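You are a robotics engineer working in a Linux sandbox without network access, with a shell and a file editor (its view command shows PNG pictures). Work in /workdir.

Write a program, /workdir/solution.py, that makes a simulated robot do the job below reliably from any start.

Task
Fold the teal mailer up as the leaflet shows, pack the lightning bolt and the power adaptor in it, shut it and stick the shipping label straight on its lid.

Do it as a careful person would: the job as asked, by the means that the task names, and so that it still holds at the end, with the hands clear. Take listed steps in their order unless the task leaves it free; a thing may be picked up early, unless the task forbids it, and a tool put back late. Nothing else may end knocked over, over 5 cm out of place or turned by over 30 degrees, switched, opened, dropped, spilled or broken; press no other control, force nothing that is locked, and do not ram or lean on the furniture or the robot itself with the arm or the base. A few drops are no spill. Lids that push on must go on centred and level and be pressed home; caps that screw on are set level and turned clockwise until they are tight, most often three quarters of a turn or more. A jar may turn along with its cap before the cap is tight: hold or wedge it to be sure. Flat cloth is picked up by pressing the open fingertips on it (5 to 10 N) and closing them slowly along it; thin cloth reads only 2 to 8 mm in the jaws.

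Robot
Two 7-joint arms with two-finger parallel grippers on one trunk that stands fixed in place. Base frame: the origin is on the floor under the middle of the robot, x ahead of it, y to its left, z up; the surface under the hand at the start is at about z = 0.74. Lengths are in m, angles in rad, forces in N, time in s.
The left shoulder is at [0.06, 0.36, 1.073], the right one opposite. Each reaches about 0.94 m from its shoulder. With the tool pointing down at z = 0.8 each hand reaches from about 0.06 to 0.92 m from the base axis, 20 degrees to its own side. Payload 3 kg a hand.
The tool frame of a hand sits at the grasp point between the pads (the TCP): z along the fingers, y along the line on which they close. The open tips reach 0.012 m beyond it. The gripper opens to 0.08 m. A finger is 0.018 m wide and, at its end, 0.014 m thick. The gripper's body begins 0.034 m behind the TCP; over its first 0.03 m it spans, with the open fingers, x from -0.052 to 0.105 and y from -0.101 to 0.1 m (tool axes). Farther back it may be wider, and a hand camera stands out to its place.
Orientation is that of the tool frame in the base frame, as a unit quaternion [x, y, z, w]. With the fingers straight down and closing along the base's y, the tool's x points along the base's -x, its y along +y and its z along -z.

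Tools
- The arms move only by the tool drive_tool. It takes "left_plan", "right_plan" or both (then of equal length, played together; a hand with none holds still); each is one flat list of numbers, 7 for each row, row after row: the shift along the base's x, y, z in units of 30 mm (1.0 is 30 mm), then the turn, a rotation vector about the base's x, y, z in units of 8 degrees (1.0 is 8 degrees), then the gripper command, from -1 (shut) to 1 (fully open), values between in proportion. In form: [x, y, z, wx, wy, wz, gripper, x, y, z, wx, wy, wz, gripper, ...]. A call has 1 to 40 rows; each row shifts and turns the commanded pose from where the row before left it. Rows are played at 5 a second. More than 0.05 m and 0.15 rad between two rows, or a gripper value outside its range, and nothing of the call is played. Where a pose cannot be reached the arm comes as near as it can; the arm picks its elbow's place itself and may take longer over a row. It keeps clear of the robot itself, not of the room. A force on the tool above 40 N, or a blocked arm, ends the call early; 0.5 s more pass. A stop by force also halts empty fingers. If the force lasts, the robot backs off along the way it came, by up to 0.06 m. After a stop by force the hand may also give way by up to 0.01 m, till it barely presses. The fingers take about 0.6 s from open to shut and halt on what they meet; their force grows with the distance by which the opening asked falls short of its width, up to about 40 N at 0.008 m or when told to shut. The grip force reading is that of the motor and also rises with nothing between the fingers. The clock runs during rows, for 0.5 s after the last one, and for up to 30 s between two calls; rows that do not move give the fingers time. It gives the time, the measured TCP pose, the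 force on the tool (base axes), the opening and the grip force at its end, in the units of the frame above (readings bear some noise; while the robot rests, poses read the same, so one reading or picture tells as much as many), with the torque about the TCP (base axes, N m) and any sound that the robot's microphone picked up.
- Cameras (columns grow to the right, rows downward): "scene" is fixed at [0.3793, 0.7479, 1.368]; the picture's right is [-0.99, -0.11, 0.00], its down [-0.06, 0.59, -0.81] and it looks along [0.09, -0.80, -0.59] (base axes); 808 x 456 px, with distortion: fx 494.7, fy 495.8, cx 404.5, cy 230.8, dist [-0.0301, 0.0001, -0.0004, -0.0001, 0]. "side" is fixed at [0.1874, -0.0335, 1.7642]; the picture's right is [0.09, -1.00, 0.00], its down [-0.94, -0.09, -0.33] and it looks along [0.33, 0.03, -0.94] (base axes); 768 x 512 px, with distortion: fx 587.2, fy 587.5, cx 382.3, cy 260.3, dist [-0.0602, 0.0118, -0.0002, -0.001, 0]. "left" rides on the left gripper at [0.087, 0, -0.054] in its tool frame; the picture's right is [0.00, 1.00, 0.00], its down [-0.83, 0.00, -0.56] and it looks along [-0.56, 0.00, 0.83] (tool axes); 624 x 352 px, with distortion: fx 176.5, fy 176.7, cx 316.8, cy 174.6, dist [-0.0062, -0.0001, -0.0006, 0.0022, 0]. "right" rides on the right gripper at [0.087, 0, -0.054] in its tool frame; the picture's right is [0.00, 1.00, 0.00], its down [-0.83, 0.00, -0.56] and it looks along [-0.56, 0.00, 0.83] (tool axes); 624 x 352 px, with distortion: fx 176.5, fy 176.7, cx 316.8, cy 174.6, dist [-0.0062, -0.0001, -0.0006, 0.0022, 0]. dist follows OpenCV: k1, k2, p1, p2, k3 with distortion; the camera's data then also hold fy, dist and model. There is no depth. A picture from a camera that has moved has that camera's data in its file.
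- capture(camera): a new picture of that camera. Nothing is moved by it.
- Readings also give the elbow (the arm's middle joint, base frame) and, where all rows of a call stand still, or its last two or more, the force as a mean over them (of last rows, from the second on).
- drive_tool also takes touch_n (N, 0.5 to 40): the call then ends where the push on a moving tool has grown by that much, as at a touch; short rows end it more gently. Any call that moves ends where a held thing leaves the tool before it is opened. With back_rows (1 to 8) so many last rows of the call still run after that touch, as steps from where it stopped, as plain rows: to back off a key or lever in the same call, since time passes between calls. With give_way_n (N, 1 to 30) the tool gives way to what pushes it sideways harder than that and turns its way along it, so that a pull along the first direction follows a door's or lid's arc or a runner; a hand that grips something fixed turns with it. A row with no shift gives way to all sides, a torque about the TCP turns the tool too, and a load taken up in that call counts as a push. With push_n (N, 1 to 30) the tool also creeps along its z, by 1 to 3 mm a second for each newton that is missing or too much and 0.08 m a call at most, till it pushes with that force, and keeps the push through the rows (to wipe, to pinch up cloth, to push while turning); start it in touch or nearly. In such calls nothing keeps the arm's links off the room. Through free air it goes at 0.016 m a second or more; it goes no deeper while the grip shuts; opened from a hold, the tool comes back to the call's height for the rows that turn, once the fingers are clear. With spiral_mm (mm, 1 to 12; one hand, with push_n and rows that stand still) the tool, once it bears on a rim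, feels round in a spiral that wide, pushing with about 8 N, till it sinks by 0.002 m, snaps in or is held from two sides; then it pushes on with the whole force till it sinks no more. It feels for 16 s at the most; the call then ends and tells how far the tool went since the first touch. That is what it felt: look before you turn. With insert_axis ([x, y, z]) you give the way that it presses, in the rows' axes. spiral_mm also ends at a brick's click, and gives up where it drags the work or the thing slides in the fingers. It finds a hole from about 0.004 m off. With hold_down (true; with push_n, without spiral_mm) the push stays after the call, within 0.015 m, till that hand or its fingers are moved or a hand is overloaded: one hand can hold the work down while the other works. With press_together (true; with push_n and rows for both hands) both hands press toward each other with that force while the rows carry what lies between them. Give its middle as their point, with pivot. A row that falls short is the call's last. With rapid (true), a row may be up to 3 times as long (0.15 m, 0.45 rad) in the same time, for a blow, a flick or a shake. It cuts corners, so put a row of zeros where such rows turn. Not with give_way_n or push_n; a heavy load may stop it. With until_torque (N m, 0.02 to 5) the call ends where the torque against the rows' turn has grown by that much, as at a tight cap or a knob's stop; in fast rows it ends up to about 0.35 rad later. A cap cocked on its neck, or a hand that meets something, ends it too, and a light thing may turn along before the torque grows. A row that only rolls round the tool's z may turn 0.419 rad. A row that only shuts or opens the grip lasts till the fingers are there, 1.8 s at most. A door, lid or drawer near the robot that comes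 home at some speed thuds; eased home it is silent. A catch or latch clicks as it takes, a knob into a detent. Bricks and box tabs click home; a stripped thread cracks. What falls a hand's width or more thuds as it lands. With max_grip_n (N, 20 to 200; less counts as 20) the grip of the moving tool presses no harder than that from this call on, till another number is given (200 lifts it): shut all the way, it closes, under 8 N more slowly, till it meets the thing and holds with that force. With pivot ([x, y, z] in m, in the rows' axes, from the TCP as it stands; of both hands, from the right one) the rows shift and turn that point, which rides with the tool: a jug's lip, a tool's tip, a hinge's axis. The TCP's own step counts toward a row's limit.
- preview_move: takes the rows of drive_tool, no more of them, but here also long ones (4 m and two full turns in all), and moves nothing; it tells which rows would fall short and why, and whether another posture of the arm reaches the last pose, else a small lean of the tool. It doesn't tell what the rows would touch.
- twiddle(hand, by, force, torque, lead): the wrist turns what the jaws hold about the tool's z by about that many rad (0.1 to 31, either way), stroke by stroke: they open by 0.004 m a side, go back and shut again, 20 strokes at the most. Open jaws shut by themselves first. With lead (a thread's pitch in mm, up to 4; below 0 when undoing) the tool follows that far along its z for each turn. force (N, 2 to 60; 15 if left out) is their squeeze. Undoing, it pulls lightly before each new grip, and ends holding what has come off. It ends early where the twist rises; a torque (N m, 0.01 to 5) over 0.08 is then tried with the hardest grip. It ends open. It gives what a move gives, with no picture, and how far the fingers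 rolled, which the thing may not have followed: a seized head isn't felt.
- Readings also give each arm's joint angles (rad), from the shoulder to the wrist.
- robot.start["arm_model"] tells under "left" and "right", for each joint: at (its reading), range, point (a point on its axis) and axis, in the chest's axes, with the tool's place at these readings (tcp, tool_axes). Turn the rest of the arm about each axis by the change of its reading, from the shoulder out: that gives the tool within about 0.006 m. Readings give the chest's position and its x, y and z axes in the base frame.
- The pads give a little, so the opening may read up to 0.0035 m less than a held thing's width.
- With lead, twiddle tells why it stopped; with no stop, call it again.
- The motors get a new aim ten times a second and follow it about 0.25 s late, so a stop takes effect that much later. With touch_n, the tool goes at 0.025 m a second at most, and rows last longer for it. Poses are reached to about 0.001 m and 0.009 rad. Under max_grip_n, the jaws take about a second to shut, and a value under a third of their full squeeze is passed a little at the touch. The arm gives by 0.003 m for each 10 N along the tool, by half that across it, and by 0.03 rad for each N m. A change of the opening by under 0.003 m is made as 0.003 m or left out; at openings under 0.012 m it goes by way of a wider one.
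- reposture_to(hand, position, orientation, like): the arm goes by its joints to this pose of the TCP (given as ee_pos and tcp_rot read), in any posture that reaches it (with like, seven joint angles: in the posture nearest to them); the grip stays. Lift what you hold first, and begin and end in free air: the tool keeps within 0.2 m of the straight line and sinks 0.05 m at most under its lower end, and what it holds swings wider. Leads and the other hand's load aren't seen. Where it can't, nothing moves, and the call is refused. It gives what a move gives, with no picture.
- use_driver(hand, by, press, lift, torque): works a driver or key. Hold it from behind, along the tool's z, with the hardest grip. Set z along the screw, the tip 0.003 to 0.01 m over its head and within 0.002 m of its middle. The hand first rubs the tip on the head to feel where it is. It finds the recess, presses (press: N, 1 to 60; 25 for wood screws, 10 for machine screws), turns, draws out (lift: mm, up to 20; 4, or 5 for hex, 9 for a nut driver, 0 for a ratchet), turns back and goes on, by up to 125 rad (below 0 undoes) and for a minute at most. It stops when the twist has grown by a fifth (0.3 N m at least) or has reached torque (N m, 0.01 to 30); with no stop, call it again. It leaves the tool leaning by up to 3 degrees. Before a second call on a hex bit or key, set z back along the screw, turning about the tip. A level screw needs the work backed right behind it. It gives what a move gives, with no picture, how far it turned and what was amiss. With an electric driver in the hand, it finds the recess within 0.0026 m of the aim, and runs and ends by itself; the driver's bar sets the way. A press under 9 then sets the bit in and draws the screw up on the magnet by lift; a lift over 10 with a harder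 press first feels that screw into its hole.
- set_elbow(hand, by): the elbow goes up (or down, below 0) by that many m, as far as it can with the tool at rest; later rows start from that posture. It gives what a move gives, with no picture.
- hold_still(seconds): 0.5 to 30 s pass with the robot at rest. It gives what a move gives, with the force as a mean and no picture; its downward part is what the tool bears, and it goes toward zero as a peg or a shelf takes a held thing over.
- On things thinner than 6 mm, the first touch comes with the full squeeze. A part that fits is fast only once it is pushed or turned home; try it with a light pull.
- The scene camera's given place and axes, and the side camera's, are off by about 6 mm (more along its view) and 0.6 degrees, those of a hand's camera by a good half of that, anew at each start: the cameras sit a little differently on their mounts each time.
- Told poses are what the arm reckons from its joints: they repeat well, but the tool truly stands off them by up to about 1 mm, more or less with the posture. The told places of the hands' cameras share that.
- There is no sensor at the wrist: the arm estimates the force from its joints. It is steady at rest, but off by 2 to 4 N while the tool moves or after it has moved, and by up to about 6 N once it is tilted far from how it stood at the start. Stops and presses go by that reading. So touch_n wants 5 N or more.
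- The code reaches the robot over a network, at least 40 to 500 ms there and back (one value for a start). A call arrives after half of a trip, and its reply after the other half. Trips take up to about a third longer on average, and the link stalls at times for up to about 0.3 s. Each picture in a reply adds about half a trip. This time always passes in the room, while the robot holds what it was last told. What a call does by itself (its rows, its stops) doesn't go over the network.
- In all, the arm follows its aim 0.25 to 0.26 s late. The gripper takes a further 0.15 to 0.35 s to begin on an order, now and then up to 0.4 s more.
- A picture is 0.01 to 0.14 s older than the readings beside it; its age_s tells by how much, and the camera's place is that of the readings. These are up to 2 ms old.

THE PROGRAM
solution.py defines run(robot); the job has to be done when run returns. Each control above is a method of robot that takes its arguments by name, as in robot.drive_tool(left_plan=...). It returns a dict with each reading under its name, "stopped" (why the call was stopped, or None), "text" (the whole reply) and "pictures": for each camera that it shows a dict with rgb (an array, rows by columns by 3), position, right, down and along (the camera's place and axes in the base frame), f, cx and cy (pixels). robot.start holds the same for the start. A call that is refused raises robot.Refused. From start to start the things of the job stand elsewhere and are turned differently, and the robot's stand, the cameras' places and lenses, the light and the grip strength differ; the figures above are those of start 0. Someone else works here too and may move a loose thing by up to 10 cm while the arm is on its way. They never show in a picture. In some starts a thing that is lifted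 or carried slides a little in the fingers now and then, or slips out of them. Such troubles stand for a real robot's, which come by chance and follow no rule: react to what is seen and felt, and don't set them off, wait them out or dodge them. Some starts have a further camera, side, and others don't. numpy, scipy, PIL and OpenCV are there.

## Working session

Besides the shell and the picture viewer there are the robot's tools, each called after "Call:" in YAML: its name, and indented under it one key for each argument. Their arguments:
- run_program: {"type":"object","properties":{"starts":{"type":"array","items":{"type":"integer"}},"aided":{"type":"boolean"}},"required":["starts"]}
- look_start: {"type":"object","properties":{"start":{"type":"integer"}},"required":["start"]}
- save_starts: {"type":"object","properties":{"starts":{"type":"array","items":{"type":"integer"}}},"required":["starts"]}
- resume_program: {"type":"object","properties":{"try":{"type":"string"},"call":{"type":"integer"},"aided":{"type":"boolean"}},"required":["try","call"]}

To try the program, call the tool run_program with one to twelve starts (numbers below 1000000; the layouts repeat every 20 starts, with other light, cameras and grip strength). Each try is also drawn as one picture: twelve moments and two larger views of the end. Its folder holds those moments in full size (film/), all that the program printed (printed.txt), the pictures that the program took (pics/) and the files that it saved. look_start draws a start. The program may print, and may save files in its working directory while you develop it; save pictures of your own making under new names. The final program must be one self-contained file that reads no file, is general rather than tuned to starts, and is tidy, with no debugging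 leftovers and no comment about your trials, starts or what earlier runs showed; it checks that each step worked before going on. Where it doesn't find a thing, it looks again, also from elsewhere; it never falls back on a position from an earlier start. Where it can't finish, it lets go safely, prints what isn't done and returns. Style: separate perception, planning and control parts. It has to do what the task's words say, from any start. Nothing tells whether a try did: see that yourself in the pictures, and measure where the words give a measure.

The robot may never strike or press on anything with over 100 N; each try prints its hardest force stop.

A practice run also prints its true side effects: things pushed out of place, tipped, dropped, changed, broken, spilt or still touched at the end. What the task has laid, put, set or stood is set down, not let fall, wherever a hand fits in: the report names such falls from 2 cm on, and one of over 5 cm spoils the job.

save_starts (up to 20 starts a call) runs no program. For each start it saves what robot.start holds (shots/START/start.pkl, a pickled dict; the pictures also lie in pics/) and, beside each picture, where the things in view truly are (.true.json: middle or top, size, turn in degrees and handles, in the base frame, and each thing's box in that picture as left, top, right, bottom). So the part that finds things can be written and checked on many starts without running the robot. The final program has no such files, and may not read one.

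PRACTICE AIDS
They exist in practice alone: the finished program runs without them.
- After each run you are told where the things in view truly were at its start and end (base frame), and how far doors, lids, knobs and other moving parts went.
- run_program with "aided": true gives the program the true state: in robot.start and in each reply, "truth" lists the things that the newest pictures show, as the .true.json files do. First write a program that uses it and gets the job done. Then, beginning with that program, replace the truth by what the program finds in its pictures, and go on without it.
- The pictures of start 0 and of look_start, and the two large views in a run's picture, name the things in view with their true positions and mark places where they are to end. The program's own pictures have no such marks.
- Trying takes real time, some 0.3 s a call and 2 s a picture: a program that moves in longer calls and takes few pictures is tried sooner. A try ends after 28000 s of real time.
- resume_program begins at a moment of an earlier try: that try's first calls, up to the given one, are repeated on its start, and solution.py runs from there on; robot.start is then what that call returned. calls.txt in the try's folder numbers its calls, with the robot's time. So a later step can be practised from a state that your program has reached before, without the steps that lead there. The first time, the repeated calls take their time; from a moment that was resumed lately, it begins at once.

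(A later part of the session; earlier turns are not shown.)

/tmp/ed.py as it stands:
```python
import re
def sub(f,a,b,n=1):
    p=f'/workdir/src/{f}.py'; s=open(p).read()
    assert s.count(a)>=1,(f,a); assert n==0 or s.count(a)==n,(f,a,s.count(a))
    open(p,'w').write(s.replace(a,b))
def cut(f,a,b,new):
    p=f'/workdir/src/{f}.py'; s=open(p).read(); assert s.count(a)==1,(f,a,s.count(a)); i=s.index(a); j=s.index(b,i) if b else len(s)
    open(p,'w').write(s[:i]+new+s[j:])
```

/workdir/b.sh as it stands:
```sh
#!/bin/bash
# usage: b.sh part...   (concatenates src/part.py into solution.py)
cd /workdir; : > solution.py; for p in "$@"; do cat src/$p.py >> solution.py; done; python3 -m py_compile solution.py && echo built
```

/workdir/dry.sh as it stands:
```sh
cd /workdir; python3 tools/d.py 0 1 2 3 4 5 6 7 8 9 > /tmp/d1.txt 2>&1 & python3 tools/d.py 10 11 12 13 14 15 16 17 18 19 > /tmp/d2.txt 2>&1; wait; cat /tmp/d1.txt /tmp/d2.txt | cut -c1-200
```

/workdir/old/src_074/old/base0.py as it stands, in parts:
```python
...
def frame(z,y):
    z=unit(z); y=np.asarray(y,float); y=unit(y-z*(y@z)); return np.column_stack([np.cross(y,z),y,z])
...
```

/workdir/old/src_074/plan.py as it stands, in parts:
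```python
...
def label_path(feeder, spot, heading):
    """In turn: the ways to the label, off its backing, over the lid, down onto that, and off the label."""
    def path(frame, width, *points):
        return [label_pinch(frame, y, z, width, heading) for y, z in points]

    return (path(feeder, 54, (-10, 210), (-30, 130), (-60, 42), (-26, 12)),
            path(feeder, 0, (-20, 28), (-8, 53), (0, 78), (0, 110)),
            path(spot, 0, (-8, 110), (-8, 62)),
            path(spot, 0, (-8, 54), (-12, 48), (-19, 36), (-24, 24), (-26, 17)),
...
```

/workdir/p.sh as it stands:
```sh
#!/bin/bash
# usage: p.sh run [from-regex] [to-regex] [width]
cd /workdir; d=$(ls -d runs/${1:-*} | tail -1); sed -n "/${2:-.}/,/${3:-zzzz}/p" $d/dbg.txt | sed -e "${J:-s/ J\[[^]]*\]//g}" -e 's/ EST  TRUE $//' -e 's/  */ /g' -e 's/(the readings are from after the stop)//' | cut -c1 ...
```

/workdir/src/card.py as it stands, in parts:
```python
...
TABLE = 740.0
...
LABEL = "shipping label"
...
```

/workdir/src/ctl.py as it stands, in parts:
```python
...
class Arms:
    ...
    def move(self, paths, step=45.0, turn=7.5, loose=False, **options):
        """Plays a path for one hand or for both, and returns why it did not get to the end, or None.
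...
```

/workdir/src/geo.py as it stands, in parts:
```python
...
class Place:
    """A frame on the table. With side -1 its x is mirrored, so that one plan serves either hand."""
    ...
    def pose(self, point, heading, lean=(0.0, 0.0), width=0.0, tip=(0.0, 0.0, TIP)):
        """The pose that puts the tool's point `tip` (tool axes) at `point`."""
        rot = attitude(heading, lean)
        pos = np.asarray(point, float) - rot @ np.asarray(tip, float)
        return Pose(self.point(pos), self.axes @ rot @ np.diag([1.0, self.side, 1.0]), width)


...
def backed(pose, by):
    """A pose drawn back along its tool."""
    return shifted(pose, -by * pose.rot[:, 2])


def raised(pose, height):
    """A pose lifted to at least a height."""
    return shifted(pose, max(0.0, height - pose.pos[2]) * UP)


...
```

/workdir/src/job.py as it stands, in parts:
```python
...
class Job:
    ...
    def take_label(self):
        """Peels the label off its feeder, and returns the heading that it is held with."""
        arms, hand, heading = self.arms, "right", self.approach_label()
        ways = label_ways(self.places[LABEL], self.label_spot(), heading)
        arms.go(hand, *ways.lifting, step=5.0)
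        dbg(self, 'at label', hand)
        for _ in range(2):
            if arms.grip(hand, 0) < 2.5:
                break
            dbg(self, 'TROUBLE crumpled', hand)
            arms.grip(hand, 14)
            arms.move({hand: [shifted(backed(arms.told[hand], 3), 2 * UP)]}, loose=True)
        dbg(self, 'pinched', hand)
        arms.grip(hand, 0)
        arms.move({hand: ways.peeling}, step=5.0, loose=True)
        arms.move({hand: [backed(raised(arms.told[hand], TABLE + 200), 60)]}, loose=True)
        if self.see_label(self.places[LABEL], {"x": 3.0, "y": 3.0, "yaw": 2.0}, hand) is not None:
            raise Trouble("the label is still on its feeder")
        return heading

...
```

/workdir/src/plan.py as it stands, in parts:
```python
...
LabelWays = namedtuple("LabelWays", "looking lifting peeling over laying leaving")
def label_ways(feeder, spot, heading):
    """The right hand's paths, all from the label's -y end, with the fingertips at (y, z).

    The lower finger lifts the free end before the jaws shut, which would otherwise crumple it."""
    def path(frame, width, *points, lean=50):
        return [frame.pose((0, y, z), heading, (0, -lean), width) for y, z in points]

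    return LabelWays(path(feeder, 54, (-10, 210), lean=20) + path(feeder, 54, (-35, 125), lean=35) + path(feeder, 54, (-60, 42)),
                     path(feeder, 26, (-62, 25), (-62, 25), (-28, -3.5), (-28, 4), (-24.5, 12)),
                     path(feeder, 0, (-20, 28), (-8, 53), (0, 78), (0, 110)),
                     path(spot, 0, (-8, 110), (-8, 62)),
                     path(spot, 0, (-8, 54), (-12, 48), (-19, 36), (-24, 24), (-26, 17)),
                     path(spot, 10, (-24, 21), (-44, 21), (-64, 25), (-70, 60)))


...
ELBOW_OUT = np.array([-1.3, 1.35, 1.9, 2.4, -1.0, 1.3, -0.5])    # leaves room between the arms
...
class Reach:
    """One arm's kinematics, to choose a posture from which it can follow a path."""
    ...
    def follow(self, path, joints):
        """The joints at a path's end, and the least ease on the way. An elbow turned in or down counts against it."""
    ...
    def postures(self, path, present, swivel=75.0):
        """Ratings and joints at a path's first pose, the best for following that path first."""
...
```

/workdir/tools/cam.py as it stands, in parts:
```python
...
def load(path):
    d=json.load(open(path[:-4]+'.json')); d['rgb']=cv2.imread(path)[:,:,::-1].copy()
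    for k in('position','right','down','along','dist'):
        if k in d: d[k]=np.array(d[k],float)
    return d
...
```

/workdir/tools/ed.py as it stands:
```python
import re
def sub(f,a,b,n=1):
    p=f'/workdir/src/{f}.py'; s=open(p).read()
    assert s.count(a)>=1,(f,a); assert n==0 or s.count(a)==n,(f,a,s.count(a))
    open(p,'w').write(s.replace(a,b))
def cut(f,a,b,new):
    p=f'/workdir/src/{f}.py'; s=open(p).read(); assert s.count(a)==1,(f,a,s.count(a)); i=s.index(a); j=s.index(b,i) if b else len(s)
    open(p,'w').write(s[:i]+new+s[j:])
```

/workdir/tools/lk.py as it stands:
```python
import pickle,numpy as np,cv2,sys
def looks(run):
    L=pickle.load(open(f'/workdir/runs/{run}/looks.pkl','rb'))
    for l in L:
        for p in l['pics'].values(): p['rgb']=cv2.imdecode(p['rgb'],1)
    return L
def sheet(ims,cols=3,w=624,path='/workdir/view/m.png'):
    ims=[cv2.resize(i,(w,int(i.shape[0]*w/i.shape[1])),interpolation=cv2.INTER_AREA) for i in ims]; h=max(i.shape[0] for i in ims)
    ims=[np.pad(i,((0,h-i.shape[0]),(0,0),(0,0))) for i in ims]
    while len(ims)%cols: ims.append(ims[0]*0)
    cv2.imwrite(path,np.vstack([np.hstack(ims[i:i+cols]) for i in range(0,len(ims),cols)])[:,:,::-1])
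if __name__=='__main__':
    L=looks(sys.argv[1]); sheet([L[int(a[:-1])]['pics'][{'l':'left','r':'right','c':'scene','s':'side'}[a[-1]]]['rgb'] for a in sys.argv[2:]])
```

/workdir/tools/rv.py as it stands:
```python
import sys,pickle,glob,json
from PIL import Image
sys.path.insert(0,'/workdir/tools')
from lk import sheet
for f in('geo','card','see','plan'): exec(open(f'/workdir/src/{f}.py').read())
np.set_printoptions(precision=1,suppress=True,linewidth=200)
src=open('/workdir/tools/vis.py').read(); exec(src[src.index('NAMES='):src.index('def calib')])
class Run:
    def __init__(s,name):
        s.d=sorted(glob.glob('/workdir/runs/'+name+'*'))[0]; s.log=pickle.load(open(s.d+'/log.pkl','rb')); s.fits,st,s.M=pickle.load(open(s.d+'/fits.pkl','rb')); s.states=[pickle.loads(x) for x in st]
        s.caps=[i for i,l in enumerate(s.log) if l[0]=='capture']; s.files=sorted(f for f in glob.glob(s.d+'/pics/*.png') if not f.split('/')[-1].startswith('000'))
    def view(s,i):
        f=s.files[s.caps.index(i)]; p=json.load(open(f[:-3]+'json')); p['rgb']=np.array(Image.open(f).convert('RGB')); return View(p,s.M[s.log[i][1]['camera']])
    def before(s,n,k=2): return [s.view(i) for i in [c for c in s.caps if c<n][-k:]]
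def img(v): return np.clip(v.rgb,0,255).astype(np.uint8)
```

Call:
run_program:
  starts: [13,0,2,7,11,14]
  aided: true

```text
start 13: the program ran to its end; ended at 37 s after 24 calls; force stops 0; side effects: none; picture: runs/078_start13/film.png
truly, at the start (base frame, m): teal mailer middle [0.335, -0.046, 0.741], turned -76.0 degrees; lightning bolt middle [0.588, 0.245, 0.748], turned 178.0 degrees; teal mailer inside top [0.339, -0.045, 0.743], turned -76.0 degrees; power adaptor middle [0.417, 0.265, 0.751], turned 141.0 degrees; shipping label middle [0.457, -0.395, 0.815], turned -69.0 degrees; label feeder middle [0.492, -0.381, 0.777], turned -69.0 degrees; teal mailer left lid wing middle [0.48, 0.097, 0.741], turned to 0.0 degrees (shut 90.0, open 0.0); pink neon reel middle [0.775, 0.33, 0.758], turned 12.0 degrees; teal mailer right lid wing middle [0.529, -0.108, 0.741], turned to 0.0 degrees (shut 90.0, open 0.0); teal mailer right back ear middle [0.446, -0.138, 0.741], turned to 0.0 degrees (shut 90.0, open 0.0); teal mailer right inner wall middle [0.38, -0.235, 0.741], turned to 0.0 degrees (shut 90.0, open 0.0); teal mailer tuck flap middle [0.585, 0.014, 0.741], turned to -0.0 degrees (shut 90.0, open 0.0); teal mailer right wall top middle [0.372, -0.202, 0.741], turned to 0.0 degrees (shut 90.0, open 0.0); teal mailer left back ear middle [0.392, 0.086, 0.741], turned to 0.0 degrees (shut 90.0, open 0.0); teal mailer right outer wall middle [0.364, -0.168, 0.741], turned to -0.0 degrees (shut 90.0, open 0.0); teal mailer lid middle [0.505, -0.005, 0.741], turned to -0.0 degrees (shut 90.0, open 0.0)
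truly, at the end (base frame, m): teal mailer middle [0.335, -0.046, 0.741], turned -76.0 degrees; lightning bolt middle [0.588, 0.245, 0.748], turned 178.0 degrees; teal mailer inside top [0.339, -0.045, 0.743], turned -76.0 degrees; power adaptor middle [0.417, 0.265, 0.751], turned 141.0 degrees; shipping label middle [0.457, -0.395, 0.815], turned -69.0 degrees; label feeder middle [0.492, -0.381, 0.777], turned -69.0 degrees; teal mailer right inner wall middle [0.38, -0.235, 0.741], turned to 0.0 degrees (shut 90.0, open 0.0); teal mailer right wall top middle [0.372, -0.202, 0.741], turned to 0.0 degrees (shut 90.0, open 0.0); teal mailer right outer wall middle [0.364, -0.168, 0.741], turned to -0.0 degrees (shut 90.0, open 0.0); teal mailer right front ear middle [0.278, -0.178, 0.741], turned to -0.0 degrees (shut 90.0, open 0.0); teal mailer right back ear middle [0.446, -0.138, 0.741], turned to 0.0 degrees (shut 90.0, open 0.0); teal mailer left lid wing middle [0.48, 0.097, 0.741], turned to 0.0 degrees (shut 90.0, open 0.0); teal mailer left back ear middle [0.392, 0.086, 0.741], turned to 0.0 degrees (shut 90.0, open 0.0); teal mailer right lid wing middle [0.529, -0.108, 0.741], turned to 0.0 degrees (shut 90.0, open 0.0); teal mailer left inner wall middle [0.289, 0.142, 0.741], turned to 0.0 degrees (shut 90.0, open 0.0); teal mailer left wall top middle [0.297, 0.109, 0.741], turned to 0.0 degrees (shut 90.0, open 0.0)
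truly, parts that move: teal mailer left lid wing turns from 90 (shut) to 0 (open) degrees: 0 at the start, 0 to 0 on the way, 0 at the end; teal mailer right lid wing turns from 90 (shut) to 0 (open) degrees: 0 at the start, 0 to 0 on the way, 0 at the end; teal mailer right back ear turns from 90 (shut) to 0 (open) degrees: 0 at the start, 0 to 0 on the way, 0 at the end; teal mailer right inner wall turns from 90 (shut) to 0 (open) degrees: 0 at the start, 0 to 0 on the way, 0 at the end; teal mailer tuck flap turns from 90 (shut) to 0 (open) degrees: -0 at the start, -0 to -0 on the way, -0 at the end; teal mailer right wall top turns from 90 (shut) to 0 (open) degrees: 0 at the start, 0 to 0 on the way, 0 at the end; teal mailer left back ear turns from 90 (shut) to 0 (open) degrees: 0 at the start, 0 to 0 on the way, 0 at the end; teal mailer right outer wall turns from 90 (shut) to 0 (open) degrees: -0 at the start, -0 to -0 on the way, -0 at the end

start 0: the program ran to its end; ended at 39 s after 22 calls; force stops 0; side effects: none; picture: runs/078_start0/film.png
truly, at the start (base frame, m): teal mailer middle [0.535, 0.075, 0.741], turned 140.0 degrees; lightning bolt middle [0.68, 0.281, 0.748], turned 112.0 degrees; teal mailer inside top [0.533, 0.072, 0.743], turned 140.0 degrees; power adaptor middle [0.425, 0.298, 0.751], turned 123.0 degrees; shipping label middle [0.483, -0.34, 0.815], turned -65.0 degrees; teal mailer left lid wing middle [0.502, -0.126, 0.741], turned to 0.0 degrees (shut 90.0, open 0.0); label feeder middle [0.518, -0.324, 0.777], turned -65.0 degrees; teal mailer left back ear middle [0.567, -0.065, 0.741], turned to 0.0 degrees (shut 90.0, open 0.0); teal mailer lid middle [0.422, -0.058, 0.741], turned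 to -0.0 degrees (shut 90.0, open 0.0); teal mailer tuck flap middle [0.368, -0.121, 0.741], turned to -0.0 degrees (shut 90.0, open 0.0); teal mailer back wall middle [0.478, 0.008, 0.741], turned to -0.0 degrees (shut 90.0, open 0.0); teal mailer right front ear middle [0.504, 0.216, 0.741], turned to -0.0 degrees (shut 90.0, open 0.0); teal mailer left outer wall middle [0.63, -0.006, 0.741], turned to -0.0 degrees (shut 90.0, open 0.0); teal mailer left wall top middle [0.657, -0.029, 0.741], turned to 0.0 degrees (shut 90.0, open 0.0); teal mailer right wall top middle [0.414, 0.179, 0.741], turned to 0.0 degrees (shut 90.0, open 0.0); teal mailer left inner wall middle [0.683, -0.051, 0.741], turned to 0.0 degrees (shut 90.0, open 0.0)
truly, at the end (base frame, m): teal mailer middle [0.535, 0.075, 0.741], turned 140.0 degrees; lightning bolt middle [0.68, 0.281, 0.748], turned 112.0 degrees; teal mailer inside top [0.533, 0.072, 0.743], turned 140.0 degrees; power adaptor middle [0.425, 0.298, 0.751], turned 123.0 degrees; shipping label middle [0.483, -0.34, 0.815], turned -65.0 degrees; label feeder middle [0.518, -0.324, 0.777], turned -65.0 degrees; teal mailer left lid wing middle [0.502, -0.126, 0.741], turned to 0.0 degrees (shut 90.0, open 0.0); teal mailer tuck flap middle [0.368, -0.121, 0.741], turned to -0.0 degrees (shut 90.0, open 0.0); teal mailer right front ear middle [0.504, 0.216, 0.741], turned to -0.0 degrees (shut 90.0, open 0.0); teal mailer right wall top middle [0.414, 0.179, 0.741], turned to 0.0 degrees (shut 90.0, open 0.0); teal mailer right outer wall middle [0.44, 0.156, 0.741], turned to -0.0 degrees (shut 90.0, open 0.0); teal mailer right inner wall middle [0.388, 0.201, 0.741], turned to 0.0 degrees (shut 90.0, open 0.0); teal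 mailer lid middle [0.422, -0.058, 0.741], turned to -0.0 degrees (shut 90.0, open 0.0); teal mailer front wall middle [0.592, 0.142, 0.741], turned to 0.0 degrees (shut 90.0, open 0.0); teal mailer right back ear middle [0.392, 0.084, 0.741], turned to 0.0 degrees (shut 90.0, open 0.0); teal mailer left back ear middle [0.567, -0.065, 0.741], turned to 0.0 degrees (shut 90.0, open 0.0)
truly, parts that move: teal mailer left lid wing turns from 90 (shut) to 0 (open) degrees: 0 at the start, 0 to 0 on the way, 0 at the end; teal mailer left back ear turns from 90 (shut) to 0 (open) degrees: 0 at the start, 0 to 0 on the way, 0 at the end; teal mailer lid turns from 90 (shut) to 0 (open) degrees: -0 at the start, -0 to -0 on the way, -0 at the end; teal mailer tuck flap turns from 90 (shut) to 0 (open) degrees: -0 at the start, -0 to -0 on the way, -0 at the end; teal mailer back wall turns from 90 (shut) to 0 (open) degrees: -0 at the start, -0 to -0 on the way, -0 at the end; teal mailer right front ear turns from 90 (shut) to 0 (open) degrees: -0 at the start, -0 to -0 on the way, -0 at the end; teal mailer left outer wall turns from 90 (shut) to 0 (open) degrees: -0 at the start, -0 to -0 on the way, -0 at the end; teal mailer left wall top turns from 90 (shut) to 0 (open) degrees: 0 at the start, 0 to 0 on the way, 0 at the end

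start 2: the program ran to its end; ended at 58 s after 33 calls; force stops 0; side effects: order label is still touched; picture: runs/078_start2/film.png
truly, at the start (base frame, m): teal mailer middle [0.487, -0.149, 0.741], turned 17.0 degrees; lightning bolt middle [0.503, 0.276, 0.748], turned 108.0 degrees; teal mailer inside top [0.486, -0.145, 0.743], turned 17.0 degrees; power adaptor middle [0.32, 0.276, 0.751], turned -129.0 degrees; shipping label middle [0.508, -0.395, 0.815], turned -90.0 degrees; teal mailer left front ear middle [0.402, -0.266, 0.741], turned to -0.0 degrees (shut 90.0, open 0.0); teal mailer front wall middle [0.513, -0.233, 0.741], turned to 0.0 degrees (shut 90.0, open 0.0); label feeder middle [0.546, -0.395, 0.777], turned -90.0 degrees; teal mailer left outer wall middle [0.367, -0.186, 0.741], turned to -0.0 degrees (shut 90.0, open 0.0); teal mailer left wall top middle [0.334, -0.196, 0.741], turned to 0.0 degrees (shut 90.0, open 0.0); teal mailer left inner wall middle [0.301, -0.206, 0.741], turned to 0.0 degrees (shut 90.0, open 0.0); teal mailer right front ear middle [0.622, -0.198, 0.741], turned to -0.0 degrees (shut 90.0, open 0.0); teal mailer left back ear middle [0.352, -0.1, 0.741], turned to 0.0 degrees (shut 90.0, open 0.0); teal mailer back wall middle [0.461, -0.065, 0.741], turned to -0.0 degrees (shut 90.0, open 0.0); teal mailer right outer wall middle [0.607, -0.113, 0.741], turned to -0.0 degrees (shut 90.0, open 0.0); teal mailer right lid wing middle [0.537, 0.049, 0.741], turned to 0.0 degrees (shut 90.0, open 0.0)
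truly, at the end (base frame, m): teal mailer middle [0.487, -0.149, 0.741], turned 17.0 degrees; lightning bolt middle [0.503, 0.276, 0.748], turned 108.0 degrees; teal mailer inside top [0.486, -0.145, 0.743], turned 17.0 degrees; power adaptor middle [0.32, 0.276, 0.751], turned -129.0 degrees; shipping label middle [0.488, -0.013, 0.894], turned -90.0 degrees; teal mailer lid middle [0.436, 0.018, 0.741], turned to -0.0 degrees (shut 90.0, open 0.0); teal mailer back wall middle [0.461, -0.065, 0.741], turned to -0.0 degrees (shut 90.0, open 0.0); teal mailer right lid wing middle [0.537, 0.049, 0.741], turned to 0.0 degrees (shut 90.0, open 0.0); teal mailer right back ear middle [0.572, -0.033, 0.741], turned to 0.0 degrees (shut 90.0, open 0.0); teal mailer tuck flap middle [0.412, 0.097, 0.741], turned to -0.0 degrees (shut 90.0, open 0.0); teal mailer left lid wing middle [0.335, -0.013, 0.741], turned to 0.0 degrees (shut 90.0, open 0.0); teal mailer left back ear middle [0.352, -0.1, 0.741], turned to 0.0 degrees (shut 90.0, open 0.0); teal mailer right outer wall middle [0.607, -0.113, 0.741], turned to -0.0 degrees (shut 90.0, open 0.0); teal mailer left outer wall middle [0.367, -0.186, 0.741], turned to -0.0 degrees (shut 90.0, open 0.0); teal mailer right wall top middle [0.64, -0.102, 0.741], turned to 0.0 degrees (shut 90.0, open 0.0); teal mailer left wall top middle [0.334, -0.196, 0.741], turned to 0.0 degrees (shut 90.0, open 0.0)
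truly, parts that move: teal mailer left front ear turns from 90 (shut) to 0 (open) degrees: -0 at the start, -0 to -0 on the way, -0 at the end; teal mailer front wall turns from 90 (shut) to 0 (open) degrees: 0 at the start, 0 to 0 on the way, 0 at the end; teal mailer left outer wall turns from 90 (shut) to 0 (open) degrees: -0 at the start, -0 to -0 on the way, -0 at the end; teal mailer left wall top turns from 90 (shut) to 0 (open) degrees: 0 at the start, 0 to 0 on the way, 0 at the end; teal mailer left inner wall turns from 90 (shut) to 0 (open) degrees: 0 at the start, 0 to 0 on the way, 0 at the end; teal mailer right front ear turns from 90 (shut) to 0 (open) degrees: -0 at the start, -0 to -0 on the way, -0 at the end; teal mailer left back ear turns from 90 (shut) to 0 (open) degrees: 0 at the start, 0 to 0 on the way, 0 at the end; teal mailer back wall turns from 90 (shut) to 0 (open) degrees: -0 at the start, -0 to -0 on the way, -0 at the end

start 7: the program ran to its end; ended at 50 s after 33 calls; force stops 0; side effects: order label is still touched; picture: runs/078_start7/film.png
truly, at the start (base frame, m): teal mailer middle [0.513, 0.171, 0.741], turned -54.0 degrees; lightning bolt middle [0.641, 0.442, 0.748], turned -56.0 degrees; teal mailer inside top [0.516, 0.173, 0.743], turned -54.0 degrees; power adaptor middle [0.487, 0.374, 0.751], turned -126.0 degrees; shipping label middle [0.555, -0.231, 0.815], turned -89.0 degrees; teal mailer left inner wall middle [0.399, 0.328, 0.741], turned to 0.0 degrees (shut 90.0, open 0.0); teal mailer left wall top middle [0.419, 0.3, 0.741], turned to 0.0 degrees (shut 90.0, open 0.0); teal mailer left back ear middle [0.515, 0.315, 0.741], turned to 0.0 degrees (shut 90.0, open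 0.0); teal mailer left outer wall middle [0.439, 0.272, 0.741], turned to -0.0 degrees (shut 90.0, open 0.0); teal mailer right front ear middle [0.51, 0.027, 0.741], turned to -0.0 degrees (shut 90.0, open 0.0); teal mailer left lid wing middle [0.593, 0.359, 0.741], turned to 0.0 degrees (shut 90.0, open 0.0); teal mailer right wall top middle [0.607, 0.041, 0.741], turned to 0.0 degrees (shut 90.0, open 0.0); teal mailer right inner wall middle [0.627, 0.014, 0.741], turned to 0.0 degrees (shut 90.0, open 0.0); teal mailer right outer wall middle [0.586, 0.07, 0.741], turned to -0.0 degrees (shut 90.0, open 0.0); teal mailer left front ear middle [0.375, 0.213, 0.741], turned to -0.0 degrees (shut 90.0, open 0.0); teal mailer front wall middle [0.442, 0.119, 0.741], turned to 0.0 degrees (shut 90.0, open 0.0)
truly, at the end (base frame, m): teal mailer middle [0.513, 0.171, 0.741], turned -54.0 degrees; lightning bolt middle [0.641, 0.442, 0.748], turned -56.0 degrees; teal mailer inside top [0.516, 0.173, 0.743], turned -54.0 degrees; power adaptor middle [0.487, 0.374, 0.751], turned -126.0 degrees; shipping label middle [0.489, -0.014, 0.895], turned -90.0 degrees; teal mailer right front ear middle [0.51, 0.027, 0.741], turned to -0.0 degrees (shut 90.0, open 0.0); teal mailer front wall middle [0.442, 0.119, 0.741], turned to 0.0 degrees (shut 90.0, open 0.0); teal mailer right outer wall middle [0.586, 0.07, 0.741], turned to -0.0 degrees (shut 90.0, open 0.0); teal mailer right wall top middle [0.607, 0.041, 0.741], turned to 0.0 degrees (shut 90.0, open 0.0); teal mailer right inner wall middle [0.627, 0.014, 0.741], turned to 0.0 degrees (shut 90.0, open 0.0); label feeder middle [0.593, -0.231, 0.777], turned -89.0 degrees; teal mailer right back ear middle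 [0.651, 0.129, 0.741], turned to 0.0 degrees (shut 90.0, open 0.0); teal mailer left front ear middle [0.375, 0.213, 0.741], turned to -0.0 degrees (shut 90.0, open 0.0); teal mailer back wall middle [0.584, 0.223, 0.741], turned to -0.0 degrees (shut 90.0, open 0.0); teal mailer left outer wall middle [0.439, 0.272, 0.741], turned to -0.0 degrees (shut 90.0, open 0.0); teal mailer left wall top middle [0.419, 0.3, 0.741], turned to 0.0 degrees (shut 90.0, open 0.0)
truly, parts that move: teal mailer left inner wall turns from 90 (shut) to 0 (open) degrees: 0 at the start, 0 to 0 on the way, 0 at the end; teal mailer left wall top turns from 90 (shut) to 0 (open) degrees: 0 at the start, 0 to 0 on the way, 0 at the end; teal mailer left back ear turns from 90 (shut) to 0 (open) degrees: 0 at the start, 0 to 0 on the way, 0 at the end; teal mailer left outer wall turns from 90 (shut) to 0 (open) degrees: -0 at the start, -0 to -0 on the way, -0 at the end; teal mailer right front ear turns from 90 (shut) to 0 (open) degrees: -0 at the start, -0 to -0 on the way, -0 at the end; teal mailer left lid wing turns from 90 (shut) to 0 (open) degrees: 0 at the start, 0 to 0 on the way, 0 at the end; teal mailer right wall top turns from 90 (shut) to 0 (open) degrees: 0 at the start, 0 to 0 on the way, 0 at the end; teal mailer right inner wall turns from 90 (shut) to 0 (open) degrees: 0 at the start, 0 to 0 on the way, 0 at the end

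start 11: the program ran to its end; ended at 53 s after 33 calls; force stops 0; side effects: order label is still touched; picture: runs/078_start11/film.png
truly, at the start (base frame, m): teal mailer middle [0.566, 0.016, 0.741], turned -128.0 degrees; lightning bolt middle [0.692, 0.363, 0.748], turned -76.0 degrees; teal mailer inside top [0.569, 0.014, 0.743], turned -128.0 degrees; power adaptor middle [0.497, 0.277, 0.751], turned 5.0 degrees; shipping label middle [0.604, -0.387, 0.815], turned -77.0 degrees; teal mailer right lid wing middle [0.64, -0.174, 0.741], turned to 0.0 degrees (shut 90.0, open 0.0); teal mailer right back ear middle [0.565, -0.128, 0.741], turned to 0.0 degrees (shut 90.0, open 0.0); teal mailer lid middle [0.704, -0.091, 0.741], turned to -0.0 degrees (shut 90.0, open 0.0); teal mailer back wall middle [0.636, -0.038, 0.741], turned to -0.0 degrees (shut 90.0, open 0.0); teal mailer tuck flap middle [0.77, -0.141, 0.741], turned to -0.0 degrees (shut 90.0, open 0.0); teal mailer right outer wall middle [0.49, -0.083, 0.741], turned to -0.0 degrees (shut 90.0, open 0.0); teal mailer right wall top middle [0.469, -0.11, 0.741], turned to 0.0 degrees (shut 90.0, open 0.0); label feeder middle [0.641, -0.379, 0.777], turned -77.0 degrees; teal mailer right inner wall middle [0.448, -0.137, 0.741], turned to 0.0 degrees (shut 90.0, open 0.0); teal mailer left lid wing middle [0.769, -0.007, 0.741], turned to 0.0 degrees (shut 90.0, open 0.0); teal mailer left back ear middle [0.705, 0.054, 0.741], turned to 0.0 degrees (shut 90.0, open 0.0)
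truly, at the end (base frame, m): teal mailer middle [0.566, 0.016, 0.741], turned -128.0 degrees; lightning bolt middle [0.692, 0.363, 0.748], turned -76.0 degrees; teal mailer inside top [0.569, 0.014, 0.743], turned -128.0 degrees; power adaptor middle [0.497, 0.277, 0.751], turned 5.0 degrees; shipping label middle [0.49, -0.012, 0.892], turned -90.0 degrees; teal mailer right front ear middle [0.427, -0.022, 0.741], turned to -0.0 degrees (shut 90.0, open 0.0); teal mailer right outer wall middle [0.49, -0.083, 0.741], turned to -0.0 degrees (shut 90.0, open 0.0); teal mailer front wall middle [0.497, 0.07, 0.741], turned to 0.0 degrees (shut 90.0, open 0.0); teal mailer right wall top middle [0.469, -0.11, 0.741], turned to 0.0 degrees (shut 90.0, open 0.0); teal mailer right inner wall middle [0.448, -0.137, 0.741], turned to 0.0 degrees (shut 90.0, open 0.0); teal mailer right back ear middle [0.565, -0.128, 0.741], turned to 0.0 degrees (shut 90.0, open 0.0); teal mailer back wall middle [0.636, -0.038, 0.741], turned to -0.0 degrees (shut 90.0, open 0.0); teal mailer left front ear middle [0.568, 0.16, 0.741], turned to -0.0 degrees (shut 90.0, open 0.0); teal mailer left outer wall middle [0.643, 0.115, 0.741], turned to -0.0 degrees (shut 90.0, open 0.0); teal mailer right lid wing middle [0.64, -0.174, 0.741], turned to 0.0 degrees (shut 90.0, open 0.0); teal mailer left back ear middle [0.705, 0.054, 0.741], turned to 0.0 degrees (shut 90.0, open 0.0)
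truly, parts that move: teal mailer right lid wing turns from 90 (shut) to 0 (open) degrees: 0 at the start, 0 to 0 on the way, 0 at the end; teal mailer right back ear turns from 90 (shut) to 0 (open) degrees: 0 at the start, 0 to 0 on the way, 0 at the end; teal mailer lid turns from 90 (shut) to 0 (open) degrees: -0 at the start, -0 to -0 on the way, -0 at the end; teal mailer back wall turns from 90 (shut) to 0 (open) degrees: -0 at the start, -0 to -0 on the way, -0 at the end; teal mailer tuck flap turns from 90 (shut) to 0 (open) degrees: -0 at the start, -0 to -0 on the way, -0 at the end; teal mailer right outer wall turns from 90 (shut) to 0 (open) degrees: -0 at the start, -0 to -0 on the way, -0 at the end; teal mailer right wall top turns from 90 (shut) to 0 (open) degrees: 0 at the start, 0 to 0 on the way, 0 at the end; teal mailer right inner wall turns from 90 (shut) to 0 (open) degrees: 0 at the start, 0 to 0 on the way, 0 at the end

start 14: the program ran to its end; ended at 65 s after 38 calls; force stops 0; side effects: order label is still touched; picture: runs/078_start14/film.png
truly, at the start (base frame, m): teal mailer middle [0.344, -0.038, 0.741], turned -87.0 degrees; lightning bolt middle [0.399, 0.246, 0.748], turned 169.0 degrees; teal mailer inside top [0.348, -0.038, 0.743], turned -87.0 degrees; power adaptor middle [0.559, 0.179, 0.751], turned -84.0 degrees; shipping label middle [0.541, -0.337, 0.815], turned -114.0 degrees; label feeder middle [0.576, -0.353, 0.777], turned -114.0 degrees; teal mailer right back ear middle [0.436, -0.149, 0.741], turned to 0.0 degrees (shut 90.0, open 0.0); teal mailer right inner wall middle [0.354, -0.232, 0.741], turned to 0.0 degrees (shut 90.0, open 0.0); teal mailer right wall top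 middle [0.352, -0.198, 0.741], turned to 0.0 degrees (shut 90.0, open 0.0); teal mailer right lid wing middle [0.524, -0.135, 0.741], turned to 0.0 degrees (shut 90.0, open 0.0); teal mailer right outer wall middle [0.35, -0.163, 0.741], turned to -0.0 degrees (shut 90.0, open 0.0); teal mailer left lid wing middle [0.513, 0.076, 0.741], turned to 0.0 degrees (shut 90.0, open 0.0); pink neon reel middle [0.825, 0.28, 0.758], turned 12.0 degrees; teal mailer back wall middle [0.432, -0.034, 0.741], turned to -0.0 degrees (shut 90.0, open 0.0); teal mailer tuck flap middle [0.601, -0.025, 0.741], turned to -0.0 degrees (shut 90.0, open 0.0); teal mailer right front ear middle [0.263, -0.157, 0.741], turned to -0.0 degrees (shut 90.0, open 0.0)
truly, at the end (base frame, m): teal mailer middle [0.344, -0.038, 0.741], turned -87.0 degrees; lightning bolt middle [0.399, 0.246, 0.748], turned 169.0 degrees; teal mailer inside top [0.348, -0.038, 0.743], turned -87.0 degrees; power adaptor middle [0.559, 0.179, 0.751], turned -84.0 degrees; shipping label middle [0.489, -0.013, 0.894], turned -90.0 degrees; teal mailer back wall middle [0.432, -0.034, 0.741], turned to -0.0 degrees (shut 90.0, open 0.0); teal mailer lid middle [0.518, -0.029, 0.741], turned to -0.0 degrees (shut 90.0, open 0.0); teal mailer left back ear middle [0.425, 0.081, 0.741], turned to 0.0 degrees (shut 90.0, open 0.0); teal mailer left lid wing middle [0.513, 0.076, 0.741], turned to 0.0 degrees (shut 90.0, open 0.0); teal mailer right back ear middle [0.436, -0.149, 0.741], turned to 0.0 degrees (shut 90.0, open 0.0); teal mailer right lid wing middle [0.524, -0.135, 0.741], turned to 0.0 degrees (shut 90.0, open 0.0); teal mailer tuck flap middle [0.601, -0.025, 0.741], turned to -0.0 degrees (shut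 90.0, open 0.0); teal mailer left outer wall middle [0.338, 0.087, 0.741], turned to -0.0 degrees (shut 90.0, open 0.0); teal mailer left wall top middle [0.336, 0.121, 0.741], turned to 0.0 degrees (shut 90.0, open 0.0); teal mailer right outer wall middle [0.35, -0.163, 0.741], turned to -0.0 degrees (shut 90.0, open 0.0); teal mailer front wall middle [0.256, -0.043, 0.741], turned to -0.0 degrees (shut 90.0, open 0.0)
truly, parts that move: teal mailer right back ear turns from 90 (shut) to 0 (open) degrees: 0 at the start, 0 to 0 on the way, 0 at the end; teal mailer right inner wall turns from 90 (shut) to 0 (open) degrees: 0 at the start, 0 to 0 on the way, 0 at the end; teal mailer right wall top turns from 90 (shut) to 0 (open) degrees: 0 at the start, 0 to 0 on the way, 0 at the end; teal mailer right lid wing turns from 90 (shut) to 0 (open) degrees: 0 at the start, 0 to 0 on the way, 0 at the end; teal mailer right outer wall turns from 90 (shut) to 0 (open) degrees: -0 at the start, -0 to -0 on the way, -0 at the end; teal mailer left lid wing turns from 90 (shut) to 0 (open) degrees: 0 at the start, 0 to 0 on the way, 0 at the end; teal mailer back wall turns from 90 (shut) to 0 (open) degrees: -0 at the start, -0 to -0 on the way, -0 at the end; teal mailer tuck flap turns from 90 (shut) to 0 (open) degrees: -0 at the start, -0 to -0 on the way, -0 at the end
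```

```bash
cd /workdir; for d in runs/078*; do echo $d; J='s/x/x/' ./p.sh $(basename $d) 'label heading' zzz 200 | sed 's/box\[.*//'; done
```

```text
runs/078_start0
24 #16 label heading 0 0.11 [ 1.1 -1. -1.1 2.7 -1. 0.9 -1.3]:
37 #22 label [-0.5 -1.4 0. ] [-64.7 0. 0. ]: sup 0.95 at(482,-340,-65) err(-0.8,-0.2,0.3)
39 #23 CRASH bel_ways(self.places[LABEL], spot, heading).looking[number])
 ~~~~~~~^^^^^^^^^^^^^^^^^^^^^^^^^^^^^^^^^^^^^^^^^^^^^^^^^^^^^^^^^^^^^^^^^^^^^
 File "solution.py", line 1004, in go
 self.go_both({hand: path}, **options)
 ~~~~~~~~~~~~^^^^^^^^^^^^^^^^^^^^^^^^^
 File "solution.py", line 1001, in go_both
 raise Trouble(stopped.split(";")[0])
<run_path>.Trouble: a hand fell short of its pose
:
runs/078_start11
24 #16 label heading 0 0.21 [-1.6 1.3 1.8 2.3 -1.4 1.3 -1. ]:
29 #20 label [0.3 1.9 0. ] [-77.5 0. 0. ]: sup 0.95 at(602,-389,-78) err(-1.7,-1.5,-0.5)
32 #23 label [ 0.3 -0.5 0. ] [-77.2 0. 0. ]: sup 1.00 at(602,-389,-77) err(-2.1,-2.0,-0.2)
38 #24 at label: r[406.4 93.3 94.4] w26.5 F[ 0.8 -0.3 1.4] J[-1.7 1.4 1.2 2.4 -2.6 0.6 -0.5] 
39 #25 pinched: r[406.7 93.5 94.8] w0.4 F[ 0.9 -0. 1.2] J[-1.7 1.4 1.2 2.4 -2.6 0.6 -0.5] 
47 #30 label [-15.4 20.9 0. ] [-73.2 0. 0. ]: sup 0.00 at(619,-369,-73) err(39.9,23.6,3.8)
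51 #33 label [-1. -0. -1.9] [-88.7 -45. -0.3]: sup 0.84 at(489,-12,-89) err(-1.3,0.0,1.3)
51 #33 HELD [-1. 3.4 -3.5] 46 -90.0: r[ 24. -17.6 183.6] w0.4 F[1.3 0.1 1.7] J[-0.6 1.2 1.6 2.5 -2.2 1.6 0.4] 
runs/078_start13
28 #18 label heading 0 -0.04 [-2.2 1.2 2.1 2.8 -1.1 1. -1.4]:
35 #24 label [-1.6 -1.1 0. ] [-68.5 0. 0. ]: sup 0.95 at(456,-395,-68) err(-0.6,0.5,0.5)
37 #25 CRASH bel_ways(self.places[LABEL], spot, heading).looking[number])
 ~~~~~~~^^^^^^^^^^^^^^^^^^^^^^^^^^^^^^^^^^^^^^^^^^^^^^^^^^^^^^^^^^^^^^^^^^^^^
 File "solution.py", line 1004, in go
 self.go_both({hand: path}, **options)
 ~~~~~~~~~~~~^^^^^^^^^^^^^^^^^^^^^^^^^
 File "solution.py", line 1001, in go_both
 raise Trouble(stopped.split(";")[0])
<run_path>.Trouble: a hand fell short of its pose
:
runs/078_start14
36 #21 label heading 0 0.20 [-1.6 1.1 1.9 2.5 -1.3 1.3 -0.2]:
41 #25 label [-0.5 0.6 0. ] [-113.9 0. 0. ]: sup 1.00 at(540,-336,-114) err(-0.6,1.3,0.1)
44 #28 label [ 0.5 -0.9 0. ] [-113.9 0. 0. ]: sup 0.99 at(539,-336,-114) err(-1.7,1.3,0.1)
50 #29 at label: r[331.2 33.6 95.2] w25.9 F[ 0. 0.5 -1.7] J[-1.1 0.5 1.1 2.7 -2.3 0.9 0.9] 
52 #30 pinched: r[330.8 32.3 95.1] w0.3 F[ 1.1 -3.8 -0.6] J[-1.1 0.5 1.2 2.7 -2.3 0.9 0.9] 
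59 #35 label [-21.3 11.1 0. ] [-115.9 0. 0. ]: sup 0.00 at(558,-321,-116) err(40.1,5.3,-1.9)
63 #38 label [-1.3 2. 0.1] [-89.8 -47.5 -0.8]: sup 0.82 at(491,-12,-90) err(2.5,1.3,0.2)
63 #38 HELD [ 0. 1.3 -2.7] 46 -90.0: r[ 22.5 -17.6 184.4] w0.3 F[ 3. 0.8 -1.4] J[-1. -1.1 1.6 2.3 -1.8 -0.4 1.4] 
runs/078_start2
27 #16 label heading 0 0.02 [-1.9 1.4 2. 2.6 -1.4 1.3 -0.8]:
32 #20 label [-0.5 0.1 0. ] [-89.8 0. 0. ]: sup 1.00 at(508,-395,-90) err(-0.3,-0.5,0.2)
35 #23 label [-0. -0.6 0. ] [-89.9 0. 0. ]: sup 0.99 at(507,-395,-90) err(-1.0,-0.5,0.1)
41 #24 at label: r[405.5 -3.3 95.4] w26.4 F[ 2.1 -3.1 0.2] J[-2. 1.4 1.1 2.8 -2.8 0.8 -0.3] 
42 #25 pinched: r[405.8 -2.1 94.4] w0.3 F[ 1.9 0.7 -0.9] J[-2. 1.4 1.1 2.8 -2.8 0.8 -0.3] 
51 #30 label [-27.3 24.8 0. ] [-85.6 0. 0. ]: sup 0.00 at(532,-368,-86) err(50.8,25.9,4.4)
56 #33 label [-0.7 0.1 -0.2] [-92.4 -50. -1.2]: sup 0.74 at(490,-12,-92) err(1.9,0.7,-2.4)
56 #33 HELD [ 0. 0.5 -3.4] 46 -90.0: r[ 24. -17.2 184.1] w0.3 F[ 0.5 1.3 -3.4] J[-1.4 -0.2 2.2 2.4 -1.7 0.5 0.8] 
runs/078_start7
23 #16 label heading 0 0.23 [-1.4 1.1 1.9 2.4 -1.3 1.2 -0.4]:
27 #20 label [-0.5 -1.2 0. ] [-89.1 0. 0. ]: sup 0.79 at(554,-230,-89) err(-0.8,1.4,-0.1)
30 #23 label [ 0.2 -1.1 0. ] [-89. 0. 0.]: sup 0.80 at(553,-230,-89) err(-2.0,1.1,-0.0)
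36 #24 at label: r[240.7 43.9 95.2] w25.9 F[-0.7 0.5 0. ] J[-1.2 1.1 1.3 2.7 -2.6 1. 0.3] 
37 #25 pinched: r[240.5 44.2 95. ] w0.3 F[-1. 0.5 0.2] J[-1.2 1.1 1.3 2.7 -2.6 1. 0.3] 
44 #30 label [-15. 18.6 0. ] [-87. 0. 0.]: sup 0.00 at(571,-215,-87) err(42.4,18.5,2.0)
48 #33 label [ 2.3 1.6 -0. ] [-89.5 -46.1 -0.3]: sup 0.80 at(491,-15,-89) err(2.1,-1.3,0.5)
48 #33 HELD [ 1. 0.6 -2. ] 46 -90.0: r[ 23.6 -18.5 184.6] w0.3 F[-0.3 0.7 1. ] J[-0.6 0.9 1.5 2.5 -2.1 1.3 0.5] 
```

```bash
cd /workdir; cat > /tmp/e.py <<'E'
exec(open('/workdir/tools/ed.py').read())
cut('plan','''    def path(frame, width, *points, lean=50):''','''                     path(feeder, 0, (-20, 28)''','''    def path(frame, width, *points):
        return [frame.pose((0, y, z), heading, (0, -50), width) for y, z in points]

    return LabelWays(path(feeder, 26, (50, 200), (15, 120), (-18, 45)),
                     path(feeder, 26, (-38, 26), (-45, 10), (-28, -3.5), (-28, 4), (-24.5, 12)),
''')
sub('plan','(-20, 28), (-8, 53), (0, 78), (0, 110)','(-20, 28), (-8, 53), (0, 78), (15, 120)')
sub('job','''        arms.move({hand: [backed(raised(arms.told[hand], TABLE + 200), 60)]}, loose=True)
''','')
E
python3 /tmp/e.py; cat > /tmp/a.py <<'E'
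exec(open('/workdir/tools/rv.py').read())
import json
for n in range(20):
    S=pickle.load(open(f'/workdir/shots/{n}/start.pkl','rb')); T={}
    for f in glob.glob(f'/workdir/shots/{n}/pics/*.true.json'):
        j=json.load(open(f)); j=j if isinstance(j,list) else [v for v in j.values() if isinstance(v,list)][0]
        T.update({t['name']:t for t in j})
    l=T[LABEL]; L=Place(np.array(l.get('centre',l.get('middle')))*1000,l['yaw']); R=Reach(S,'right'); spot=Place((475,-13,805),-90)
    o=[]
    for cost,h in ((0,0),(0.05,180)):
        path=sum(label_ways(L,spot,h),[])
        o+=[(round(r-cost,2),h,j,max(R.follow(path[:k],j)[0][3] for k in (3,4,5,6,10))) for r,j in R.postures(path,ELBOW_OUT,60)]
    o.sort(key=lambda x:-x[0]); print(n,L.origin[:2],L.yaw,*[f'{r} h{h} J4 {j4:.2f} |' for r,h,j,j4 in o[:3]],o[0][2])
E
python3 /tmp/a.py
```

```text
0 [ 483. -340.] -65.0 0.2 h0 J4 2.75 | 0.2 h0 J4 2.75 | 0.17 h0 J4 2.70 | [ 1.2 -1.  -1.5  2.7 -1.9  0.4 -0.8]
1 [ 607. -252.] -61.0 0.21 h0 J4 2.46 | 0.16 h0 J4 2.49 | 0.16 h0 J4 2.49 | [-1.4  1.4  1.6  2.3 -2.   0.8 -0.9]
2 [ 508. -395.] -90.0 0.03 h0 J4 2.84 | -0.01 h0 J4 2.82 | -0.02 h0 J4 2.86 | [-1.9  1.4  1.7  2.7 -2.1  0.9 -0.5]
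3 [ 695. -324.] -112.0 0.23 h0 J4 2.31 | 0.19 h0 J4 2.30 | 0.17 h0 J4 2.26 | [-1.2  1.   1.5  2.1 -2.   1.1  0. ]
4 [ 689. -424.] -84.0 0.21 h0 J4 2.27 | 0.19 h0 J4 2.20 | 0.16 h0 J4 2.29 | [-1.5  1.4  1.6  2.1 -2.   0.8 -0.8]
5 [ 763. -259.] -127.0 0.22 h0 J4 1.92 | 0.18 h0 J4 1.97 | 0.17 h0 J4 1.90 | [-0.7  0.9  1.3  1.7 -1.8  1.2  0.2]
6 [ 643. -276.] -94.0 0.22 h0 J4 2.49 | 0.18 h0 J4 2.45 | 0.16 h0 J4 2.43 | [-1.3  1.1  1.6  2.3 -2.1  1.  -0.2]
7 [ 555. -231.] -89.0 0.23 h0 J4 2.72 | 0.17 h0 J4 2.67 | 0.15 h0 J4 2.67 | [-1.4  1.1  1.7  2.5 -2.1  1.  -0.1]
8 [ 628. -293.] -60.0 0.2 h0 J4 2.40 | 0.2 h0 J4 2.34 | 0.16 h0 J4 2.24 | [-1.4  1.5  1.6  2.3 -1.9  0.8 -1. ]
9 [ 652. -192.] -104.0 0.22 h0 J4 2.36 | 0.18 h0 J4 2.40 | 0.17 h180 J4 2.38 | [-1.   0.9  1.5  2.1 -2.   1.1  0.1]
10 [ 478. -296.] -114.0 0.16 h0 J4 2.81 | 0.15 h0 J4 2.81 | 0.15 h0 J4 2.81 | [ 0.8 -0.4 -0.7  2.7 -1.7  0.6  0.4]
11 [ 604. -387.] -77.0 0.2 h0 J4 2.52 | 0.19 h0 J4 2.46 | 0.16 h0 J4 2.54 | [-1.6  1.5  1.6  2.4 -2.   0.8 -0.8]
12 [ 658. -345.] -90.0 0.22 h0 J4 2.44 | 0.19 h0 J4 2.44 | 0.18 h0 J4 2.38 | [-1.4  1.3  1.6  2.2 -2.1  0.9 -0.4]
13 [ 457. -395.] -69.0 0.16 h0 J4 2.73 | 0.16 h0 J4 2.73 | 0.12 h0 J4 2.76 | [ 0.9 -0.6 -1.3  2.6 -2.2 -0.1 -0.2]
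14 [ 541. -337.] -114.0 0.23 h0 J4 2.78 | 0.18 h0 J4 2.81 | 0.18 h0 J4 2.74 | [-1.7  1.   1.8  2.6 -2.   1.2  0.1]
15 [ 676. -284.] -84.0 0.22 h0 J4 2.36 | 0.19 h0 J4 2.32 | 0.17 h0 J4 2.29 | [-1.2  1.2  1.6  2.1 -2.1  0.9 -0.4]
16 [ 602. -355.] -65.0 0.2 h0 J4 2.49 | 0.17 h0 J4 2.40 | 0.17 h0 J4 2.33 | [-1.6  1.6  1.6  2.4 -1.9  0.8 -1.1]
17 [ 464. -241.] -62.0 0.08 h0 J4 2.87 | 0.06 h0 J4 2.89 | 0.06 h0 J4 2.89 | [-1.7  1.4  1.7  2.8 -2.   0.8 -0.7]
18 [ 655. -295.] -76.0 0.21 h0 J4 2.39 | 0.2 h0 J4 2.36 | 0.16 h0 J4 2.42 | [-1.3  1.3  1.6  2.2 -2.   0.8 -0.6]
19 [ 608. -345.] -90.0 0.18 h0 J4 2.59 | 0.14 h0 J4 2.60 | 0.13 h0 J4 2.55 | [-1.5  1.3  1.6  2.4 -2.1  0.9 -0.4]
```

```bash
cd /workdir; python3 - <<'E'
import pickle,glob
for d in ('078_start0','078_start13','074_start10'):
    L=pickle.load(open(f'/workdir/runs/{d}/log.pkl','rb'))
    for i,(n,k,r) in enumerate(L):
        t=r.get('text','')
        for l in t.split('\n'):
            if 'reach' in l or 'short' in l: print(d,i,l[:230],[round(x,2) for x in r[('right' if 'right' in l else 'left')+'_joint angles']])
import numpy as np
m=[]
for d in glob.glob('/workdir/runs/07[48]*/log.pkl'):
    for n,k,r in pickle.load(open(d,'rb')):
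        for h in('left','right'):
            if h+'_joint angles' in r: m.append(r[h+'_joint angles'][3])
print(np.sort(np.unique(np.round(m,2)))[-12:])
E
```

```text
078_start0 22 right hand out of reach, approached as far as the arm can: row 1 (row 1: the arm would meet the robot's body; short by 0.019 m and 0.052 rad) [0.73, -0.35, -1.18, 3.0, -0.94, -0.21, -1.53]
078_start13 21 right hand out of reach, approached as far as the arm can: row 3 (row 3: the arm would meet the robot's body; short by 0.01 m and 0.035 rad) [-2.64, 0.64, 2.04, 3.03, -0.9, 0.12, -1.67]
078_start13 24 right hand out of reach, approached as far as the arm can: row 1 (row 1: the arm would meet the robot's body; short by 0.033 m and 0.105 rad) [-2.64, 0.65, 2.05, 3.03, -0.9, 0.12, -1.67]
074_start10 227 left hand out of reach, approached as far as the arm can: row 2 (row 2: the arm would meet the robot's body; short by 0.019 m and 0.0 rad) [-2.05, 0.21, 1.79, 3.03, -0.7, 0.16, -0.59]
074_start10 229 left hand out of reach, approached as far as the arm can: row 4 (row 4: the arm would meet the robot's body; short by 0.035 m and 0.0 rad) [-2.32, 0.44, 2.01, 3.03, -0.84, 0.4, -0.5]
[2.9  2.91 2.92 2.93 2.94 2.95 2.96 2.97 2.98 3.   3.01 3.03]
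```

```bash
cd /workdir; cat src/m1.py; ./b.sh geo card see plan ctl job dev m1; cat tools/d.py | head -50; bash dry.sh | grep -B1 '^ ' | head -50
```

```text
RESUME=None; COUNT=99
built
exec(open('/workdir/tools/dry.py').read())
for i in map(int,sys.argv[1:]):
    t=time.time(); j=make(i); play(j); print(i,f'{time.time()-t:.0f}s','flies',sum(n.startswith('fly') for n in NOTES),'rows',len(REC)); report()
Traceback (most recent call last):
  File "/workdir/tools/d.py", line 3, in <module>
    t=time.time(); j=make(i); play(j); print(i,f'{time.time()-t:.0f}s','flies',sum(n.startswith('fly') for n in NOTES),'rows',len(REC)); report()
                              ~~~~^^^
  File "<string>", line 86, in play
  File "<string>", line 702, in <lambda>
  File "<string>", line 426, in make_side
  File "<string>", line 382, in check_ears
--
Traceback (most recent call last):
  File "/workdir/tools/d.py", line 3, in <module>
    t=time.time(); j=make(i); play(j); print(i,f'{time.time()-t:.0f}s','flies',sum(n.startswith('fly') for n in NOTES),'rows',len(REC)); report()
                              ~~~~^^^
  File "<string>", line 86, in play
  File "<string>", line 702, in <lambda>
  File "<string>", line 426, in make_side
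  File "<string>", line 382, in check_ears
```

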